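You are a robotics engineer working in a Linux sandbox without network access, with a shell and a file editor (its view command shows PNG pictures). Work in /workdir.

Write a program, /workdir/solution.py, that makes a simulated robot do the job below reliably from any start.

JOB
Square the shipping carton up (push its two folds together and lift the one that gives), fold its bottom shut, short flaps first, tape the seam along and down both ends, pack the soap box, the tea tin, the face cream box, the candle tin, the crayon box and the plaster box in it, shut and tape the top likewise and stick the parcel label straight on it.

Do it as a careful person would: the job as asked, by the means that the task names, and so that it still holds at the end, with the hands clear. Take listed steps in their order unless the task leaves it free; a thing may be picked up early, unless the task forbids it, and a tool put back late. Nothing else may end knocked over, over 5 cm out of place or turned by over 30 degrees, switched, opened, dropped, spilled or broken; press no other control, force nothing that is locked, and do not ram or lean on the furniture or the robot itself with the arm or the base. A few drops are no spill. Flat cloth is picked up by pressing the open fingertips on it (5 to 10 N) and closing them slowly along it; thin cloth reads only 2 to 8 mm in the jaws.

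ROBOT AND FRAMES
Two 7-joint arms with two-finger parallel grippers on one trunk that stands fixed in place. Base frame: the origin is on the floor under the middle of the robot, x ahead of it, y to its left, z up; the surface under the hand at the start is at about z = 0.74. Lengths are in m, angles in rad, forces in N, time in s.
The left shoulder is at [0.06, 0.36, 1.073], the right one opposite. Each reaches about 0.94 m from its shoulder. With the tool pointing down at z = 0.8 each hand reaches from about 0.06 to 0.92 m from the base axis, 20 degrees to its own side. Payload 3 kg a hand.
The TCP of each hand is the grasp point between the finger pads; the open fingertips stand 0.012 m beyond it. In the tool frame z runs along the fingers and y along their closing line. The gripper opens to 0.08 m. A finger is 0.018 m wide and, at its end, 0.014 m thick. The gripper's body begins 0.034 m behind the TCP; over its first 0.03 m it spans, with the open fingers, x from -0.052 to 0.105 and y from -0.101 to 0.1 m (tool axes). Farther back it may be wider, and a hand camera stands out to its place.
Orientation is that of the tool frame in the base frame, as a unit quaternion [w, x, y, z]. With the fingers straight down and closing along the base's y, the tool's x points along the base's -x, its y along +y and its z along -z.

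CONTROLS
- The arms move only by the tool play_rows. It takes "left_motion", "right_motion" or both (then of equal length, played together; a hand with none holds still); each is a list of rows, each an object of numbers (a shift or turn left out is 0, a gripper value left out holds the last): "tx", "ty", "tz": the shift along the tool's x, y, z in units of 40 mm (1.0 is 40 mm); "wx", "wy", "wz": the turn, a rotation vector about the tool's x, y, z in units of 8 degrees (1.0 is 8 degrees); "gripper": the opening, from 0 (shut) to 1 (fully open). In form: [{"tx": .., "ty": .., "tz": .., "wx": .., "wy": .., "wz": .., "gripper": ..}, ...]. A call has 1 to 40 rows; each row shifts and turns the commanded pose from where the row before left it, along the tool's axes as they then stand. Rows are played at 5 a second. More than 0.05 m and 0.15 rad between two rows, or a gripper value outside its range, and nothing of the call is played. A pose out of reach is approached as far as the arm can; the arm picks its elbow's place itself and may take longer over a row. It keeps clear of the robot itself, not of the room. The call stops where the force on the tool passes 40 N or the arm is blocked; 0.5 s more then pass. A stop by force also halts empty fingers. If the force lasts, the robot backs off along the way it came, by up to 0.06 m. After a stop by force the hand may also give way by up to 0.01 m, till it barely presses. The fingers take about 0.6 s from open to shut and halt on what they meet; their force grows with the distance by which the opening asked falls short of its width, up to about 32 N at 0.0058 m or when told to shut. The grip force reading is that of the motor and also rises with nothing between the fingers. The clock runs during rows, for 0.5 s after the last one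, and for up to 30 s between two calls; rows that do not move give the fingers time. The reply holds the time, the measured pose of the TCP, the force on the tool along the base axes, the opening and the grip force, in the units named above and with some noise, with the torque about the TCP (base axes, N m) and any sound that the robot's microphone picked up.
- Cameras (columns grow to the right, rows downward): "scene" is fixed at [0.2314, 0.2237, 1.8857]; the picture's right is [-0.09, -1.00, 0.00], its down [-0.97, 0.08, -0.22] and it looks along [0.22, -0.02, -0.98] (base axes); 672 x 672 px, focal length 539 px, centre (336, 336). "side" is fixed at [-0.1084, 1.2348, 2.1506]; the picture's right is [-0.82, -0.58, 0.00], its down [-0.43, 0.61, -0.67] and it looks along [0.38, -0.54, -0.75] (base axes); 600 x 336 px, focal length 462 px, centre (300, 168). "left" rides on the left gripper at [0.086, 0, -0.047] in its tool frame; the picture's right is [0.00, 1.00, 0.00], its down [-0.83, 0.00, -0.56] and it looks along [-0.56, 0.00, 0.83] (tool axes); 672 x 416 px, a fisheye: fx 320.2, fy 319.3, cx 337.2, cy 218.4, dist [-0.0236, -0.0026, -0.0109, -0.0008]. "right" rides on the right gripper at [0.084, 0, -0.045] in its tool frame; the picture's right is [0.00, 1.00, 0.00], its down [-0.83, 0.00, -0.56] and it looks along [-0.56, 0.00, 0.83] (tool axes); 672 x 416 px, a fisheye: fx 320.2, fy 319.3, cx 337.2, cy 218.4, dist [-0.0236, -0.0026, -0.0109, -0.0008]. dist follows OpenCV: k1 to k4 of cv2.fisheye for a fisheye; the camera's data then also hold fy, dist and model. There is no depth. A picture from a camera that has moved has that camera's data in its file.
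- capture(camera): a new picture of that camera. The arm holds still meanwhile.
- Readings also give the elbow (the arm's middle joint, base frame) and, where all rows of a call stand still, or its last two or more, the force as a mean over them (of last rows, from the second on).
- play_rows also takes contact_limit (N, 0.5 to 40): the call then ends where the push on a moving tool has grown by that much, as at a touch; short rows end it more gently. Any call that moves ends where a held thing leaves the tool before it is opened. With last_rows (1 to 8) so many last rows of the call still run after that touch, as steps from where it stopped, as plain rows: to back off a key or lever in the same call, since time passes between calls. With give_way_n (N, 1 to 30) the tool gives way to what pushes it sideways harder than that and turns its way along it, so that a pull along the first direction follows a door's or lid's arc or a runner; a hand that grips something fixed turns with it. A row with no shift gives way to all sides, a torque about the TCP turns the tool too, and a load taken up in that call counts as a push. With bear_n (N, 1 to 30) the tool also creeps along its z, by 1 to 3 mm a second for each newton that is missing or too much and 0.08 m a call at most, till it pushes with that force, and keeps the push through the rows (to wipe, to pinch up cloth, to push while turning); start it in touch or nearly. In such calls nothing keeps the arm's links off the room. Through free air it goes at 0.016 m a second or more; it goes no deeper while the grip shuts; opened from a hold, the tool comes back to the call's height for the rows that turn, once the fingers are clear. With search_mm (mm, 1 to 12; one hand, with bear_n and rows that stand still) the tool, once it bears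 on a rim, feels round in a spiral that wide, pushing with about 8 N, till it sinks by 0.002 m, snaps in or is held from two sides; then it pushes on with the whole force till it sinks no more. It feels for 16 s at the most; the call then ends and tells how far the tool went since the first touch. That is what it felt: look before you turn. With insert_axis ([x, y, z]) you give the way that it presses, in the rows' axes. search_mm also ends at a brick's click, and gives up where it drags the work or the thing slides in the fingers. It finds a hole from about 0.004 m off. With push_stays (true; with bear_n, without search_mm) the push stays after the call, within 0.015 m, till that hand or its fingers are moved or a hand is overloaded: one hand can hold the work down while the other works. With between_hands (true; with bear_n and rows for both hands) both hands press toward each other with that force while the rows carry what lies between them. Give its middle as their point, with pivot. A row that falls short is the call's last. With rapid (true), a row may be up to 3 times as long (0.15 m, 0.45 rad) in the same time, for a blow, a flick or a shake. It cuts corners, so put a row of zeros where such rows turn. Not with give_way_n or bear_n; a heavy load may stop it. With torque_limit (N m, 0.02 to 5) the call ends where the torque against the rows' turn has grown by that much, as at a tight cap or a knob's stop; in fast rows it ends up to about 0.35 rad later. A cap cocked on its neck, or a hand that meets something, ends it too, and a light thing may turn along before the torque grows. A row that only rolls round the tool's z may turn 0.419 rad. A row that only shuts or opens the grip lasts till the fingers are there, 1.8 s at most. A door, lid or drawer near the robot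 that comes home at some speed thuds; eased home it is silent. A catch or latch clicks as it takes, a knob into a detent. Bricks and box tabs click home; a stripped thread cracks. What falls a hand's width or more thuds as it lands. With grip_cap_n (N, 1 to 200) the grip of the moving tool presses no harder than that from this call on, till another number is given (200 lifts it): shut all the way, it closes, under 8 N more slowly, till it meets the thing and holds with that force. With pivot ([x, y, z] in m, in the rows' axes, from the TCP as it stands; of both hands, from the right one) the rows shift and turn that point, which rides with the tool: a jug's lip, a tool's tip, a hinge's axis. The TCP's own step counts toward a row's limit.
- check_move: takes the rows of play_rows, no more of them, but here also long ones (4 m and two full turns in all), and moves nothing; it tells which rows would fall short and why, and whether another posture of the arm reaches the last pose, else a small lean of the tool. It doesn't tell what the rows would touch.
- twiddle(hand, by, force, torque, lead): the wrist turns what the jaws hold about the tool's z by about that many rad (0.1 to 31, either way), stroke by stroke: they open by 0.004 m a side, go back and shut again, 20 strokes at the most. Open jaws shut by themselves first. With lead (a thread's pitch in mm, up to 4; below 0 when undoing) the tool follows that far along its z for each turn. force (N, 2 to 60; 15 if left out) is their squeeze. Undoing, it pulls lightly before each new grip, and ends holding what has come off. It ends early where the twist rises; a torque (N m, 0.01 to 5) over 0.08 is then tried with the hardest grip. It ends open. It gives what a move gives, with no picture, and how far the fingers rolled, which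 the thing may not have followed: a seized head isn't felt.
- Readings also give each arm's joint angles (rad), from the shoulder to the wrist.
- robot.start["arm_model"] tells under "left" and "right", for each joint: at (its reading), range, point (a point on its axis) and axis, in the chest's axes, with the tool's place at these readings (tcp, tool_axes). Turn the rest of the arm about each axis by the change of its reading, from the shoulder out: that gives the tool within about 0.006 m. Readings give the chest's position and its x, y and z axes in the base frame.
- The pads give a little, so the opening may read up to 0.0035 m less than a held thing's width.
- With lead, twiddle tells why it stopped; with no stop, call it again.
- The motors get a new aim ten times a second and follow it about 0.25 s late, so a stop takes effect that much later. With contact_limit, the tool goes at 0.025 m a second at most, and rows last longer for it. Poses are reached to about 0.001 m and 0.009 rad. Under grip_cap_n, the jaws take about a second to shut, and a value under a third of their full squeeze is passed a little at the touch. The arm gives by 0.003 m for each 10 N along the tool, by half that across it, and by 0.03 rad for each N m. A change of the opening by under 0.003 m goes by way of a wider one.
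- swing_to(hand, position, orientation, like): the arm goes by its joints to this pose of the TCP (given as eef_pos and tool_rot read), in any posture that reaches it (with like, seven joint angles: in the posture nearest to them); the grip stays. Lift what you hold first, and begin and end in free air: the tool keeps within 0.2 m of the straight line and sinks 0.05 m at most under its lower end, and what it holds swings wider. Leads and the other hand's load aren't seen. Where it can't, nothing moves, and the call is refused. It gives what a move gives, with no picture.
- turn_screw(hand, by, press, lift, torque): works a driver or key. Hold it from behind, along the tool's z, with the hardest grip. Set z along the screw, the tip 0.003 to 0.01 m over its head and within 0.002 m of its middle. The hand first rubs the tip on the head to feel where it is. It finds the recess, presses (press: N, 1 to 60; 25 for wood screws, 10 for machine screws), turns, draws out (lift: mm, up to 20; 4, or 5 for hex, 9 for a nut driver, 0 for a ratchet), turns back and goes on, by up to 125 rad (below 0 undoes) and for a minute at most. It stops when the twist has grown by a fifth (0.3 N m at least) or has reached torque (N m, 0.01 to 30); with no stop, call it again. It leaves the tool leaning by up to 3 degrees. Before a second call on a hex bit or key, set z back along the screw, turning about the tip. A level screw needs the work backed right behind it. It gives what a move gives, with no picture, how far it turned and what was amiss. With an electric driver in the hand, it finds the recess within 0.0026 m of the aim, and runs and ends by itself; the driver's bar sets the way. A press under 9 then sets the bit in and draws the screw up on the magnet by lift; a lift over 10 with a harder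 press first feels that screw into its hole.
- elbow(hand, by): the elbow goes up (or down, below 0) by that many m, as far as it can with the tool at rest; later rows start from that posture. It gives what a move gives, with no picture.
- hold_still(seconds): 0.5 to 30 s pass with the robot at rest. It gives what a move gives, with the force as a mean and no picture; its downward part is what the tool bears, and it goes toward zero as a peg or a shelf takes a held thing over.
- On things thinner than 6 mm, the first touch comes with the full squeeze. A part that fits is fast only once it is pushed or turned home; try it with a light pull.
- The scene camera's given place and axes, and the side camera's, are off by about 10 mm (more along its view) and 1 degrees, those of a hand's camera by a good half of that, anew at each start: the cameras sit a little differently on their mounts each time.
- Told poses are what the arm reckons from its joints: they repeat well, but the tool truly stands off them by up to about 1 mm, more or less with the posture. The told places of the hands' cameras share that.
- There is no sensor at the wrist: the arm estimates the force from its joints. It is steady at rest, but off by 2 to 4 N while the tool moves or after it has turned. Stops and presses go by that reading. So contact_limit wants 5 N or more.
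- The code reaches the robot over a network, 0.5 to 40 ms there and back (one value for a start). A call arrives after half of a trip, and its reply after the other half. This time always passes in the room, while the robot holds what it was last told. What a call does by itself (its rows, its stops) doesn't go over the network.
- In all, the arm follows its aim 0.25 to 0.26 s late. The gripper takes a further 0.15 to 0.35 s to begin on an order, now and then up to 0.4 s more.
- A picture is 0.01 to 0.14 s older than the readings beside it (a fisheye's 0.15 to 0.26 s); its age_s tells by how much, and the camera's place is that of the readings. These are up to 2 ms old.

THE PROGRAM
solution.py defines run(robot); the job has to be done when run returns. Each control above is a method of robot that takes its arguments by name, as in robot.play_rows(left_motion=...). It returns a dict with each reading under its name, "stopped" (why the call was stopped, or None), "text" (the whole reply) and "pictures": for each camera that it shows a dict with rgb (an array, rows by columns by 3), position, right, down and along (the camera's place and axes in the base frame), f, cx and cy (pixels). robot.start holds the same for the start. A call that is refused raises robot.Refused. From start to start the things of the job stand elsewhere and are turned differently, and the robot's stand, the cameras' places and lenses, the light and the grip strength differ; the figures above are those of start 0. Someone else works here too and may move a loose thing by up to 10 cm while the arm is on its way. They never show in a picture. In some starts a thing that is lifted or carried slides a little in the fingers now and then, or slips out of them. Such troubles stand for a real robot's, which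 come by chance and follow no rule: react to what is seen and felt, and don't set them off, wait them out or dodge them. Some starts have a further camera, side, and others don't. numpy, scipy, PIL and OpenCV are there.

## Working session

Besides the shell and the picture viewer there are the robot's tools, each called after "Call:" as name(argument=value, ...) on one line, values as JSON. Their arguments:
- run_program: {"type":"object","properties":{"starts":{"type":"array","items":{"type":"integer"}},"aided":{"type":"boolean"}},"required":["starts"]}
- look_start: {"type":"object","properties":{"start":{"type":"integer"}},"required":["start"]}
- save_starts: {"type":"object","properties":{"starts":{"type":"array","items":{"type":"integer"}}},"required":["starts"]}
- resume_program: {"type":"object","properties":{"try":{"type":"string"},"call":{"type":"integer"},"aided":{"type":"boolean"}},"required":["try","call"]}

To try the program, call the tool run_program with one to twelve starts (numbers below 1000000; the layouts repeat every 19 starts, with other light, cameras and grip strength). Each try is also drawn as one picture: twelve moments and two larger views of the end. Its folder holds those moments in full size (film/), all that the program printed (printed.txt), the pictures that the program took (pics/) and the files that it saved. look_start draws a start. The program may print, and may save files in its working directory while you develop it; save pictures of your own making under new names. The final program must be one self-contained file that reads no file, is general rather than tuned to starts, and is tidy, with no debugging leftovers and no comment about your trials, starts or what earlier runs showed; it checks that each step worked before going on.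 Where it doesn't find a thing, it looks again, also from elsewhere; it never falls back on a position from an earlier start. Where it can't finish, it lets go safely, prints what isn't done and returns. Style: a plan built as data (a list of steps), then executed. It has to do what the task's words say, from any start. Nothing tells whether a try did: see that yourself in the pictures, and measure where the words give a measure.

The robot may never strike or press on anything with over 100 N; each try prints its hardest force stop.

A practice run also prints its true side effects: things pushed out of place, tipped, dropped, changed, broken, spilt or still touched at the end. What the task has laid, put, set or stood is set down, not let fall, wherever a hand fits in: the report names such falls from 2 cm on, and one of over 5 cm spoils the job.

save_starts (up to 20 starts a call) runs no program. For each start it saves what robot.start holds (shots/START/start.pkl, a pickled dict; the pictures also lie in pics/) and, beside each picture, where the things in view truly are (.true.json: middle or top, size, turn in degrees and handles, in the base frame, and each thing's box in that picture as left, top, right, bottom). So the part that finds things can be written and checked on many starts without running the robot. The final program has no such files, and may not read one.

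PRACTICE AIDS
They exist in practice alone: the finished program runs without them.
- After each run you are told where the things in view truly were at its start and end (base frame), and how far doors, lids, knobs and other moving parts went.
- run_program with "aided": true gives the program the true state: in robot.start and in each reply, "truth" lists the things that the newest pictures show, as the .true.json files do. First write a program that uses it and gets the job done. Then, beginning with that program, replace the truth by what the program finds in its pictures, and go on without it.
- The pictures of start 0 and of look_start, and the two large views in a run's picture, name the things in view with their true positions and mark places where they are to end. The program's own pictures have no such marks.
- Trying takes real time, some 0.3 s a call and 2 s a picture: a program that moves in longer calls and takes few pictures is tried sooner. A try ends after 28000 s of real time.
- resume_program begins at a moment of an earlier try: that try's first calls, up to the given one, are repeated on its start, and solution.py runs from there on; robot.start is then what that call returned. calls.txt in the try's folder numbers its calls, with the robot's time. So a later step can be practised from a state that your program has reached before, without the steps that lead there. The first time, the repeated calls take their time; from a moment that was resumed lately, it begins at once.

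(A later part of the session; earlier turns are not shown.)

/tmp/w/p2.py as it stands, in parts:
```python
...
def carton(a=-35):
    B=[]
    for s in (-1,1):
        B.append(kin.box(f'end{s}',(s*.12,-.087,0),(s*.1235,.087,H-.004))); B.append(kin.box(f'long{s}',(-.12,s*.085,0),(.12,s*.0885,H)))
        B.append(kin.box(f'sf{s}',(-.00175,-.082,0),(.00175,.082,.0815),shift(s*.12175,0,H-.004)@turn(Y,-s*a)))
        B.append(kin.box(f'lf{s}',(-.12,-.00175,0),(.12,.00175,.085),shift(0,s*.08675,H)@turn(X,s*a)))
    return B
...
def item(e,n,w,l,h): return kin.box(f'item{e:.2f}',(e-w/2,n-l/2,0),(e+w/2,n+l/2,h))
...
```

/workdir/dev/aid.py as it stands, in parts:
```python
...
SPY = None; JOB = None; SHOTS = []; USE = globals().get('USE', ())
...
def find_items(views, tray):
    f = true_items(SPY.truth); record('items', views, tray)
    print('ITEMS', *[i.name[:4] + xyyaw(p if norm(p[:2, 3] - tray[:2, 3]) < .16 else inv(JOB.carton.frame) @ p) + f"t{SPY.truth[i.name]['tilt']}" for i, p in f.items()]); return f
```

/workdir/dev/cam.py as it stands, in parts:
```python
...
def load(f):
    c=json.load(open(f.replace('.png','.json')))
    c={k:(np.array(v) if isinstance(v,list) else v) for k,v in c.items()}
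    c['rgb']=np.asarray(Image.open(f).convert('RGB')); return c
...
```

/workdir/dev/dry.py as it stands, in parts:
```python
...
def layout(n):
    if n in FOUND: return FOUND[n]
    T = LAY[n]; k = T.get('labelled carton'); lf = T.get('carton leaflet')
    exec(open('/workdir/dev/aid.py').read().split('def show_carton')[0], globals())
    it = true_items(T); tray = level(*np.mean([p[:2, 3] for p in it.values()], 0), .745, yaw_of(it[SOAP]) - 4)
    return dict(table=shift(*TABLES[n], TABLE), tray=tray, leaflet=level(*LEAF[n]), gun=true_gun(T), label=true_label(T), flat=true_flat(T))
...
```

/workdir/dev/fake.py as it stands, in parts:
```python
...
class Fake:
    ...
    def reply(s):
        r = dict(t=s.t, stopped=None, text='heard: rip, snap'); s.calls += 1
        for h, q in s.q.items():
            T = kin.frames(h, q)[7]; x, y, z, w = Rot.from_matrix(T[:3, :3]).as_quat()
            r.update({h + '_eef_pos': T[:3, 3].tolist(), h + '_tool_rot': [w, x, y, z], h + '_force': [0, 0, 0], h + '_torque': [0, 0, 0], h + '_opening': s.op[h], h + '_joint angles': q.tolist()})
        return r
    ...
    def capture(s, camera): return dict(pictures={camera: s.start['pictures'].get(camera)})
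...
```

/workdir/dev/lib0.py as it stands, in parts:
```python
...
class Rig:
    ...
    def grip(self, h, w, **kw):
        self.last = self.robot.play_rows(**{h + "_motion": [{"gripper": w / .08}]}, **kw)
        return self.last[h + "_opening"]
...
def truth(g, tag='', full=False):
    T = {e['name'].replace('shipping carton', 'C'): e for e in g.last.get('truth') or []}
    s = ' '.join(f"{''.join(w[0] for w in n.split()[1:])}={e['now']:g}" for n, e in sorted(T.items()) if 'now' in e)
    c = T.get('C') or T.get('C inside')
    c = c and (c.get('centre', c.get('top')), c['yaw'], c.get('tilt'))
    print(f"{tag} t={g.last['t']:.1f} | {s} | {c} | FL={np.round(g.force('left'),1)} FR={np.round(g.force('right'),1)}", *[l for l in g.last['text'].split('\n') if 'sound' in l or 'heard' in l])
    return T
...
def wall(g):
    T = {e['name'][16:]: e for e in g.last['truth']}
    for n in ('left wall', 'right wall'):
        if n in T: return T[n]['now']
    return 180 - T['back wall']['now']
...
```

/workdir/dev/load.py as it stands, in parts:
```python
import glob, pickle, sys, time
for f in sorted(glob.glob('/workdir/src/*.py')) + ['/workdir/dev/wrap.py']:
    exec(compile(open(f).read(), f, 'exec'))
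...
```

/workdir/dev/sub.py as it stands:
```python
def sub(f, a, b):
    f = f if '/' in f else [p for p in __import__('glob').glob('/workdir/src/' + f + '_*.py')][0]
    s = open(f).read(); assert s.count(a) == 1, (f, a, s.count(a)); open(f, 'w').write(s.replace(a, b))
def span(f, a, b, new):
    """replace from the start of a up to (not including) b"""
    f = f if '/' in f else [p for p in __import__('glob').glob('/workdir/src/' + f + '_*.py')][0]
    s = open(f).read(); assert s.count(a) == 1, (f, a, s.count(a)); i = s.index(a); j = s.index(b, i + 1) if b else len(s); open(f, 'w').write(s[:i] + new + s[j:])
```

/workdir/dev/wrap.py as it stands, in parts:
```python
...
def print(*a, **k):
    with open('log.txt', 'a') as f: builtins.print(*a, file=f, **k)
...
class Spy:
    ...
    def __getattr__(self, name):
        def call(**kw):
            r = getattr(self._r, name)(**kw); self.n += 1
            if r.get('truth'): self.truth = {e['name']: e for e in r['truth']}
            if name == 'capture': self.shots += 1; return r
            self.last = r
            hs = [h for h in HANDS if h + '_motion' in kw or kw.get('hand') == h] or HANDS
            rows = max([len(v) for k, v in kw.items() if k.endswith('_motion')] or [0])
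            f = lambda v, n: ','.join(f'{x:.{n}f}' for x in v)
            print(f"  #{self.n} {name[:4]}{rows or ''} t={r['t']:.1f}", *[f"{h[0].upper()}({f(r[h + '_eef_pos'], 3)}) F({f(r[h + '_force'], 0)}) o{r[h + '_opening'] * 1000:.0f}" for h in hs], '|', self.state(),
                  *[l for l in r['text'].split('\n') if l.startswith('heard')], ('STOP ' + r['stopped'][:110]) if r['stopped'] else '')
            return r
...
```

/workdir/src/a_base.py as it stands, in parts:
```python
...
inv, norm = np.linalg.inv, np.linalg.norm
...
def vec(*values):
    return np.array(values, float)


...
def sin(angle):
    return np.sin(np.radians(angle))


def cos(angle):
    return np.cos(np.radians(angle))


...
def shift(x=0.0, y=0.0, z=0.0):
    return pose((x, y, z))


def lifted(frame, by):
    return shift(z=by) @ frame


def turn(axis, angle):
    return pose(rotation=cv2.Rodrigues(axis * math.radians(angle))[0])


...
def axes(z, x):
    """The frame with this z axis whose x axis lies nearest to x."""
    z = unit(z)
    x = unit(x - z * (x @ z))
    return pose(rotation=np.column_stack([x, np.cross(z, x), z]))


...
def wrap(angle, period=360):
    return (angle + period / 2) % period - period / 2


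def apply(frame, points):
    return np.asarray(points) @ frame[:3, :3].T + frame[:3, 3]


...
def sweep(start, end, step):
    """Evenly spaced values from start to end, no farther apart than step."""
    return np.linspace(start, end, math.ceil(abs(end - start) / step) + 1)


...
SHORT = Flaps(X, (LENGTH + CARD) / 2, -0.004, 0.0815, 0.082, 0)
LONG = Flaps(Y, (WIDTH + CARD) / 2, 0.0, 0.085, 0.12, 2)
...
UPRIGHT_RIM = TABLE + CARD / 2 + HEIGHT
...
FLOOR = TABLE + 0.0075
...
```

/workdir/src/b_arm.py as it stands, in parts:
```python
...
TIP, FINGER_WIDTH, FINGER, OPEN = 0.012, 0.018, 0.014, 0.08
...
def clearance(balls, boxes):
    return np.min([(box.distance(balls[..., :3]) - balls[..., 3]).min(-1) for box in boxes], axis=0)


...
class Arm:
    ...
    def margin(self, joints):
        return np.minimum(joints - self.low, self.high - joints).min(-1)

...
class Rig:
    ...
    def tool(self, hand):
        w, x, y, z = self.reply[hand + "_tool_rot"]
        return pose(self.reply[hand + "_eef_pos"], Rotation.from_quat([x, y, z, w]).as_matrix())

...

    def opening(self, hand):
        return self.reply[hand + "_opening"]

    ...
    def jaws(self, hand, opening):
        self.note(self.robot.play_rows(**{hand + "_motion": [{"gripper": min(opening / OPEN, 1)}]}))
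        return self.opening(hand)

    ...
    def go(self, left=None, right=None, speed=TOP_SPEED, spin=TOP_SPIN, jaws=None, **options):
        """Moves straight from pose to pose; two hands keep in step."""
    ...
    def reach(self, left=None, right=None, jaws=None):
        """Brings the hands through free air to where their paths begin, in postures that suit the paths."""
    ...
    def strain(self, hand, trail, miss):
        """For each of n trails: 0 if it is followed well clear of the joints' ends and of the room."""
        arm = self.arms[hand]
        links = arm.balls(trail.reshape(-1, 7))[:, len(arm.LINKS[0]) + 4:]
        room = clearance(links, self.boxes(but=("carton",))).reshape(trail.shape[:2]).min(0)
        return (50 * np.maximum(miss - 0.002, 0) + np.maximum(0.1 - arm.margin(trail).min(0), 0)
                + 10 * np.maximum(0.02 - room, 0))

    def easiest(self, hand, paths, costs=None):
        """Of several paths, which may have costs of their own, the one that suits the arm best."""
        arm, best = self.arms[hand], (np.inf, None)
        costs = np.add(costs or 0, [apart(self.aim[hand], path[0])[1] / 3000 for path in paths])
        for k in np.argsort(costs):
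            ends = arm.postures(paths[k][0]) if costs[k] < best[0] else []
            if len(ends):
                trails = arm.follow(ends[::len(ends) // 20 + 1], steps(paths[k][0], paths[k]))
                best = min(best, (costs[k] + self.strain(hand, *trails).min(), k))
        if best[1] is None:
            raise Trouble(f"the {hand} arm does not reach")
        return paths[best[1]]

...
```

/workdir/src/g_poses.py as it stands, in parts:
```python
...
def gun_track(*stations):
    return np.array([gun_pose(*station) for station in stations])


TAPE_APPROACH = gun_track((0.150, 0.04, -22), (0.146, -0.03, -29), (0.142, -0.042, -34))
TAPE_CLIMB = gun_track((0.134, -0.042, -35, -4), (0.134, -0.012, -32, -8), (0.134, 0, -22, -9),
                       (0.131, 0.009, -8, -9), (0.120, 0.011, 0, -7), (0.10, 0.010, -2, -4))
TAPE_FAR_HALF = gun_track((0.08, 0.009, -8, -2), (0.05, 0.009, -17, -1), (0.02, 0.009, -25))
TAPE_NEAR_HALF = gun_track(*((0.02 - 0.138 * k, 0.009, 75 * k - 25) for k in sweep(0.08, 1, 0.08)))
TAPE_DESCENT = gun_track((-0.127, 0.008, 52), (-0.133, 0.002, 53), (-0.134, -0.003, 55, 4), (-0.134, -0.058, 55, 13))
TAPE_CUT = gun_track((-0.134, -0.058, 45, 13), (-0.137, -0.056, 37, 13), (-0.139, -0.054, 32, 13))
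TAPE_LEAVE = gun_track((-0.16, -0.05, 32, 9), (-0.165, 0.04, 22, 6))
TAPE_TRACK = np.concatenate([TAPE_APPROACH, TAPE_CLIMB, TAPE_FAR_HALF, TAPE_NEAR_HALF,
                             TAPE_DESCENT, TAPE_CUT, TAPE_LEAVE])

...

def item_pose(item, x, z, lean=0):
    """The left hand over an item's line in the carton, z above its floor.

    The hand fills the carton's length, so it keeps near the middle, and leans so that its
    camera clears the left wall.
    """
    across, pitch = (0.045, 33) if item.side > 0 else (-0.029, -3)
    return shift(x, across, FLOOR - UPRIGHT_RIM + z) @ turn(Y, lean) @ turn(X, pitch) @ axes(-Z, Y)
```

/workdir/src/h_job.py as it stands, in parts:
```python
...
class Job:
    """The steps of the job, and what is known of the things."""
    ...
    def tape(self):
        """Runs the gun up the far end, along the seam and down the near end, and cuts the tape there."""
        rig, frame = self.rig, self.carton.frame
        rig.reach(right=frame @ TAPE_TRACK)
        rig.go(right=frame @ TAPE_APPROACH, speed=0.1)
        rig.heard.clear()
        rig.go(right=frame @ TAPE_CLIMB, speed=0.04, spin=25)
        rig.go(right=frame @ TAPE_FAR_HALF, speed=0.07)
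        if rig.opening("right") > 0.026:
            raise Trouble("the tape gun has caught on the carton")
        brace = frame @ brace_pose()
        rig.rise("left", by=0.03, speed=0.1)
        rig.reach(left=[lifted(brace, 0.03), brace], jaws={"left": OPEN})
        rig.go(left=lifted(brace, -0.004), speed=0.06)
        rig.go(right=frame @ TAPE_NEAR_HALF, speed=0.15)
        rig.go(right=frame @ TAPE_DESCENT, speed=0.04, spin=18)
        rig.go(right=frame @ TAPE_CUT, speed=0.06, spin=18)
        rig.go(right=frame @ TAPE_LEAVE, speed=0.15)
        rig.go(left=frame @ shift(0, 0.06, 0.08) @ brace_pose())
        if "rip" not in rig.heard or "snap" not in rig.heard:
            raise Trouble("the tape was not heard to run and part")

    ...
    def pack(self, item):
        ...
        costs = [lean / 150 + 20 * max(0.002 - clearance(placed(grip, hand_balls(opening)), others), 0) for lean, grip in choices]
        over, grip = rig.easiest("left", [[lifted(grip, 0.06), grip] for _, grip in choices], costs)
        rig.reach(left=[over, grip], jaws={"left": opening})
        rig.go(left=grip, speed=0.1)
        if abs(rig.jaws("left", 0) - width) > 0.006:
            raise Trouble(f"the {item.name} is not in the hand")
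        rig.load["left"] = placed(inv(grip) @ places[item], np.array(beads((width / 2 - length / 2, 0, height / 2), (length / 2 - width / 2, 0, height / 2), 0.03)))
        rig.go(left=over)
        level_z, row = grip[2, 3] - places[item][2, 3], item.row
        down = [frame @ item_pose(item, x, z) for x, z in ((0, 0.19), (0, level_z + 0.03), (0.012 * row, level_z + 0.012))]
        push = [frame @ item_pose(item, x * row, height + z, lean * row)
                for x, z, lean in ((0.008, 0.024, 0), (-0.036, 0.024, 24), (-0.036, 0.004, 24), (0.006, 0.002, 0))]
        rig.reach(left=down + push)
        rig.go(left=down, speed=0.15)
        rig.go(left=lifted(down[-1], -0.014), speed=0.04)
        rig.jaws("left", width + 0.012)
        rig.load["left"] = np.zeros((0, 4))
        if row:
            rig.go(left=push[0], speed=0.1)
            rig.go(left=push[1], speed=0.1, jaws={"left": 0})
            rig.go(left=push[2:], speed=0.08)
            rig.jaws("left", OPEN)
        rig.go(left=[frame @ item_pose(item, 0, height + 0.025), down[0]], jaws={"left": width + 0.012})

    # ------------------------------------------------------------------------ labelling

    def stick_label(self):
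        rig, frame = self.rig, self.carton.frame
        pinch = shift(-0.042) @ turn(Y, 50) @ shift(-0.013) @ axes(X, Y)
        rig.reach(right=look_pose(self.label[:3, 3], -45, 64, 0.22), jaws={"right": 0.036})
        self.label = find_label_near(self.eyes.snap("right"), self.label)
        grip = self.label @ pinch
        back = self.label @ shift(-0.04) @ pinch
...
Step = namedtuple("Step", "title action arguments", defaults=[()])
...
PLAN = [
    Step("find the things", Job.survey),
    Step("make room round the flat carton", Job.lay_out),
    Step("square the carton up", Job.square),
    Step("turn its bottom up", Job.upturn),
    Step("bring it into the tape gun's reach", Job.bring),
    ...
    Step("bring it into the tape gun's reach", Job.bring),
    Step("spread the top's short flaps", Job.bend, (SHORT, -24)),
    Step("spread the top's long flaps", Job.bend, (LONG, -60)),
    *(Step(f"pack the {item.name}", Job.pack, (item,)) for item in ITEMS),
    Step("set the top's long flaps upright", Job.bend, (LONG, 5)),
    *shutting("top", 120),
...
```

```bash
cd /workdir && cat > /tmp/t.py <<'E'
exec(open('/workdir/dev/sub.py').read())
sub('g', "TAPE_NEAR_HALF = gun_track(*((0.02 - 0.138 * k, 0.009, 75 * k - 25) for k in sweep(0.08, 1, 0.08)))\nTAPE_DESCENT = gun_track((-0.127, 0.008, 52), (-0.133, 0.002, 53), (-0.134, -0.003, 55, 4), (-0.134, -0.058, 55, 13))",
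"""TAPE_NEAR_HALF = gun_track(*((0.02 - 0.147 * k, 0.010, 72 * k - 25) for k in sweep(0.08, 1, 0.08)))
TAPE_CORNER = gun_track(*((-0.134 - beyond, 0.002, 49) for beyond in sweep(0, 0.02, 0.005)))
TAPE_DESCENT = gun_track((-0.135, -0.003, 55, 4), (-0.135, -0.056, 55, 13))""")
sub('g', "TAPE_CUT = gun_track((-0.134, -0.058, 45, 13), (-0.137, -0.056, 37, 13), (-0.139, -0.054, 32, 13))", "TAPE_CUT = gun_track((-0.135, -0.056, 45, 13), (-0.138, -0.053, 37, 13), (-0.140, -0.050, 32, 13))")
sub('g', "                             TAPE_DESCENT,", "                             TAPE_CORNER[:2], TAPE_DESCENT,")
sub('h', """        rig.go(right=frame @ TAPE_DESCENT""", """        for beyond in frame @ TAPE_CORNER:
            rig.go(right=beyond, speed=0.04)
            if rig.torque("right") @ frame[:3, 1] > -0.5:
                break
        rig.go(right=frame @ TAPE_DESCENT""")
sub('b', """    def opening(self, hand):""", """    def torque(self, hand):
        return vec(*self.reply[hand + "_torque"])

    def opening(self, hand):""")
span('b', "        room = clearance(links", "    def easiest", '''        room, carton = (clearance(links, boxes).reshape(trail.shape[:2]).min(0)
                        for boxes in (self.boxes(but=("carton",)), self.room.get("carton") or self.room["table"]))
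        return (50 * np.maximum(miss - 0.002, 0) + np.maximum(0.1 - arm.margin(trail).min(0), 0)
                + 10 * np.maximum(0.02 - room, 0) + 8 * np.clip(0.015 - carton, 0, 0.03))

''')
span('g', "def item_pose(", None, '''def item_pose(item, x, z, lean=0):
    """The left hand over an item's line in the carton: x and lean toward its end, z above the floor.

    The hand fills the carton's length, so it keeps near the middle, and is pitched so that its
    camera clears the left wall.
    """
    across, pitch = (0.030, 26) if item.side > 0 else (-0.029, -3)
    return (shift(x * item.row, across, FLOOR - UPRIGHT_RIM + z) @ turn(Y, -lean * item.row)
            @ turn(X, pitch) @ axes(-Z, Y))
''')
span('h', "        level_z, row = grip", "    # ------------------------------------------------------------------------ labelling", '''        held = grip[2, 3] - places[item][2, 3]
        down = [frame @ item_pose(item, *at) for at in ((0, 0.19), (0, held + 0.035), (0.026, held + 0.015, 12))]
        push = [frame @ item_pose(item, x, height + z, lean) for x, z, lean in
                ((0.02, 0.024, 10), (-0.019, 0.024, -5), (-0.019, 0, -5), (0.008, 0, 0))]
        rig.reach(left=down + push)
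        rig.go(left=down, speed=0.15)
        rig.go(left=lifted(down[-1], -0.02), contact_limit=8)
        rig.jaws("left", width + 0.012)
        rig.load["left"] = np.zeros((0, 4))
        if item.row:
            rig.go(left=push[0], speed=0.1)
            rig.go(left=push[1], speed=0.05, jaws={"left": 0})
            rig.go(left=push[2:], speed=0.06)
            rig.jaws("left", OPEN)
        rig.go(left=[frame @ item_pose(item, 0, height + 0.025), down[0]], jaws={"left": width + 0.012})

''')
sub('h', "(SHORT, -24)", "(SHORT, -92)"); sub('h', "(LONG, -60)", "(LONG, -92)")
sub('h', '''    Step("set the top's long flaps upright", Job.bend, (LONG, 5)),''', '''    Step("set the top's short flaps upright", Job.bend, (SHORT, 30)),
    Step("set the top's long flaps upright", Job.bend, (LONG, 5)),''')
sub('/workdir/dev/aid.py', "if norm(p[:2, 3] - tray[:2, 3]) < .16 else", "if not JOB.carton or norm(p[:2, 3] - JOB.carton.frame[:2, 3]) > .14 else")
sub('/workdir/dev/wrap.py', "F({f(r[h + '_force'], 0)}) o{r[h + '_opening'] * 1000:.0f}", "F({f(r[h + '_force'], 0)}) o{r[h + '_opening'] * 1000:.1f}{' M%.1f' % r[h + '_torque'][1] if .02 < r[h + '_opening'] < .029 else ''}")
E
python3 /tmp/t.py; cat > /tmp/x.py <<'E'
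def ex(job):
    rig, frame = job.rig, job.carton.frame
    def gun():
        SPY.capture(camera='right'); e = SPY.truth.get('blue tape gun')
        if e:
            c, h = apply(inv(frame), [e['centre'], e['handles'][0]]); a = math.degrees(math.atan2(c[0] - h[0], h[2] - c[2])) - 10.25
            r = h + .235 * vec(sin(a), 0, -cos(a)) - .033 * vec(cos(a), 0, sin(a))
            print('   lean', round(a, 1), 'roller', r.round(4), np.round(rig.reply['right_torque'], 2), rig.reply['right_gripper_force'], 'in tool', *apply(inv(rig.tool('right')), [e['handles'][0], e['centre']]).round(4))
    gun(); rig.reach(right=frame @ TAPE_TRACK); gun()
    rig.go(right=frame @ TAPE_APPROACH, speed=0.1); gun()
    for p in TAPE_CLIMB:
        rig.go(right=frame @ p, speed=0.04, spin=25); gun()
    SPY.capture(camera='side')
PLAN[8] = Step('ex', ex)
E
dev/res 046_start0 8 8 /tmp/x.py
```

```text
call 110
1693 solution.py
```

Call:
resume_program(try="046_start0", call=110, aided=true)

```text
start 0: the program ran to its end; ended at 199 s after 20 calls; force stops 0; side effects: parcel back bottom is still touched; parcel front bottom is still touched; tape gun is still touched; picture: runs/047_start0/film.png
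truly, at the start (base frame, m): soap box middle [0.54, 0.597, 0.758], turned 8.0 degrees; shipping carton inside top [0.435, 0.255, 0.828], turned -110.0 degrees; tea tin middle [0.64, 0.606, 0.765], turned 25.0 degrees; face cream box middle [0.739, 0.616, 0.765], turned 1.0 degrees; candle tin middle [0.548, 0.511, 0.761], turned -30.0 degrees; crayon box middle [0.648, 0.521, 0.754], turned 3.0 degrees; plaster box middle [0.747, 0.53, 0.757], turned 9.0 degrees; parcel label middle [0.479, -0.321, 0.815], turned -106.0 degrees; shipping carton back wall middle [0.419, 0.08, 0.752], turned to 178.0 degrees (shut 90.0, open 0.0); shipping carton back bottom flap middle [0.331, 0.111, 0.752], turned to 0.0 degrees (shut 90.0, open 0.0); shipping carton back top flap middle [0.508, 0.048, 0.752], turned to 0.0 degrees (shut 90.0, open 0.0); shipping carton left bottom flap middle [0.404, 0.303, 0.749], turned to 0.0 degrees (shut 90.0, open 0.0); blue tape gun middle [0.472, -0.166, 0.769], turned 3.0 degrees; shipping carton front bottom flap middle [0.388, 0.271, 0.742], turned to 0.0 degrees (shut 90.0, open 0.0); shipping carton front top flap middle [0.565, 0.208, 0.742], turned to 0.0 degrees (shut 90.0, open 0.0); shipping carton left wall middle [0.488, 0.273, 0.749], turned to 2.0 degrees (shut 90.0, open 0.0)
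truly, at the end (base frame, m): shipping carton middle [0.384, 0.26, 0.876], turned -166.0 degrees; soap box middle [0.54, 0.597, 0.758], turned 8.0 degrees; shipping carton inside top [0.404, 0.176, 0.921], turned -166.0 degrees; tea tin middle [0.64, 0.606, 0.765], turned 25.0 degrees; face cream box middle [0.739, 0.616, 0.765], turned 1.0 degrees; candle tin middle [0.548, 0.511, 0.761], turned -30.0 degrees; crayon box middle [0.648, 0.521, 0.754], turned 3.0 degrees; plaster box middle [0.747, 0.53, 0.757], turned 9.0 degrees; parcel label middle [0.479, -0.321, 0.815], turned -106.0 degrees; shipping carton right bottom flap middle [0.325, 0.155, 0.923], turned to 90.0 degrees (shut 90.0, open 0.0); shipping carton back bottom flap middle [0.408, 0.132, 0.927], turned to 90.3 degrees (shut 90.0, open 0.0); shipping carton front bottom flap middle [0.394, 0.218, 0.927], turned to 90.3 degrees (shut 90.0, open 0.0); blue tape gun middle [0.561, 0.217, 1.079], turned -40.0 degrees; shipping carton right wall middle [0.283, 0.146, 0.876], turned to 87.7 degrees (shut 90.0, open 0.0); shipping carton back wall middle [0.418, 0.09, 0.876], turned to 92.3 degrees (shut 90.0, open 0.0); shipping carton left bottom flap middle [0.477, 0.195, 0.923], turned to 90.0 degrees (shut 90.0, open 0.0)
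truly, parts that move: shipping carton back wall turns from 90 (shut) to 0 (open) degrees: 178 at the start, 45 to 178 on the way, 92.3 at the end; shipping carton back bottom flap turns from 90 (shut) to 0 (open) degrees: 0 at the start, -1.5 to 90.3 on the way, 90.3 at the end; shipping carton back top flap turns from 90 (shut) to 0 (open) degrees: 0 at the start, -0.9 to 3.5 on the way, 3.1 at the end; shipping carton left bottom flap turns from 90 (shut) to 0 (open) degrees: 0 at the start, 0 to 128 on the way, 90 at the end; shipping carton front bottom flap turns from 90 (shut) to 0 (open) degrees: 0 at the start, -2.7 to 90.3 on the way, 90.3 at the end; shipping carton front top flap turns from 90 (shut) to 0 (open) degrees: 0 at the start, -0.7 to 3.8 on the way, -0.6 at the end; shipping carton left wall turns from 90 (shut) to 0 (open) degrees: 2 at the start, 2 to 135 on the way, 87.7 at the end; shipping carton left top flap turns from 90 (shut) to 0 (open) degrees: 0 at the start, 0 to 0 on the way, -0 at the end
```

```bash
cd /workdir; dev/lg 047 0 99 | tail -40| sed 's/|.*\/90//'
```

```text
--- 047_start0
== 8 ex (call 110,cpu 0,03:59:28)
 lean 61.4 roller [ .0633 -.3428 -.2213] [-.04 .13 -.22] 32.1 in tool [ .033 0. -.0154] [-.0562 .0173 .0142]
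 #112 play2 t=183.4 R(.390,-.188,.913) F(1,1,-6) o21.9 M.2 | bbf=90 btf=3 fbf=90 lbf=90 
 #113 swin t=187.4 R(.644,.250,1.215) F(4,-1,-2) o21.9 M-.3 | bbf=90 btf=3 fbf=90 lbf=90 
 #114 play2 t=188.4 R(.645,.250,1.136) F(4,-2,-2) o21.9 M-.2 | bbf=90 btf=3 fbf=90 lbf=90 
 lean -21.4 roller [.1496 .0165 .0332] [ .06 -.24 .6 ] 31.9 in tool [ .0336 -.0008 -.0011] [-.06 .0171 -.0083]
 #116 play8 t=190.5 R(.668,.255,1.028) F(4,-1,-3) o21.9 M-.2  
 lean -33.3 roller [ .1396 .0176 -.0484] [ .08 -.19 .5 ] 31.5 in tool [ .0339 -.0008 -.0004] [-.0595 .017 -.0083]
 #118 play1 t=191.3 R(.665,.254,1.027) F(9,-0,-3) o23.0 M-1.0  
 lean -33.5 roller [ .1354 .0163 -.0507] [ .4 -.98 .73] 32.3 in tool [ .0325 -.0023 -.0007] [-.0588 .0206 -.0087]
 #120 play5 t=192.9 R(.658,.252,1.064) F(9,2,-3) o24.4 M-1.1 | bbf=90 btf=3 fbf=90 lbf=90 lw=88 
 lean -30.6 roller [ .1363 .0162 -.0204] [ .36 -1.12 .59] 32.1 in tool [ .0328 -.004 -.0005] [-.0582 .0251 -.0088]
 #122 play6 t=194.6 R(.631,.245,1.096) F(9,1,-3) o24.6 M-1.0  
 lean -20.9 roller [ .1366 .0159 -.0087] [ .38 -.97 .6 ] 31.7 in tool [ .032 -.0045 -.0005] [-.0582 .0258 -.009 ]
 #124 play7 t=196.6 R(.585,.235,1.126) F(8,0,-0) o24.6 M-.7  
 lean -7.2 roller [.1349 .0166 .002 ] [ .27 -.68 .52] 32.0 in tool [ .0319 -.0044 -.0004] [-.0576 .0263 -.0089]
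 #126 play5 t=198.2 R(.549,.227,1.136) F(7,1,0) o24.6 M-.7 | bbf=90 btf=3 fbf=90 lbf=90 lw=88 
 lean 3.0 roller [.1334 .0166 .0046] [ .43 -.73 .47] 32.0 in tool [ .0318 -.0047 -.0009] [-.058 .0263 -.0084]
 #128 play2 t=199.1 R(.535,.223,1.137) F(9,3,7) o25.3 M-1.1  
 lean 6.3 roller [.1316 .0162 .0048] [ .37 -1.08 .54] 31.9 in tool [ .0316 -.0056 -.0008] [-.0569 .0274 -.0086]
```

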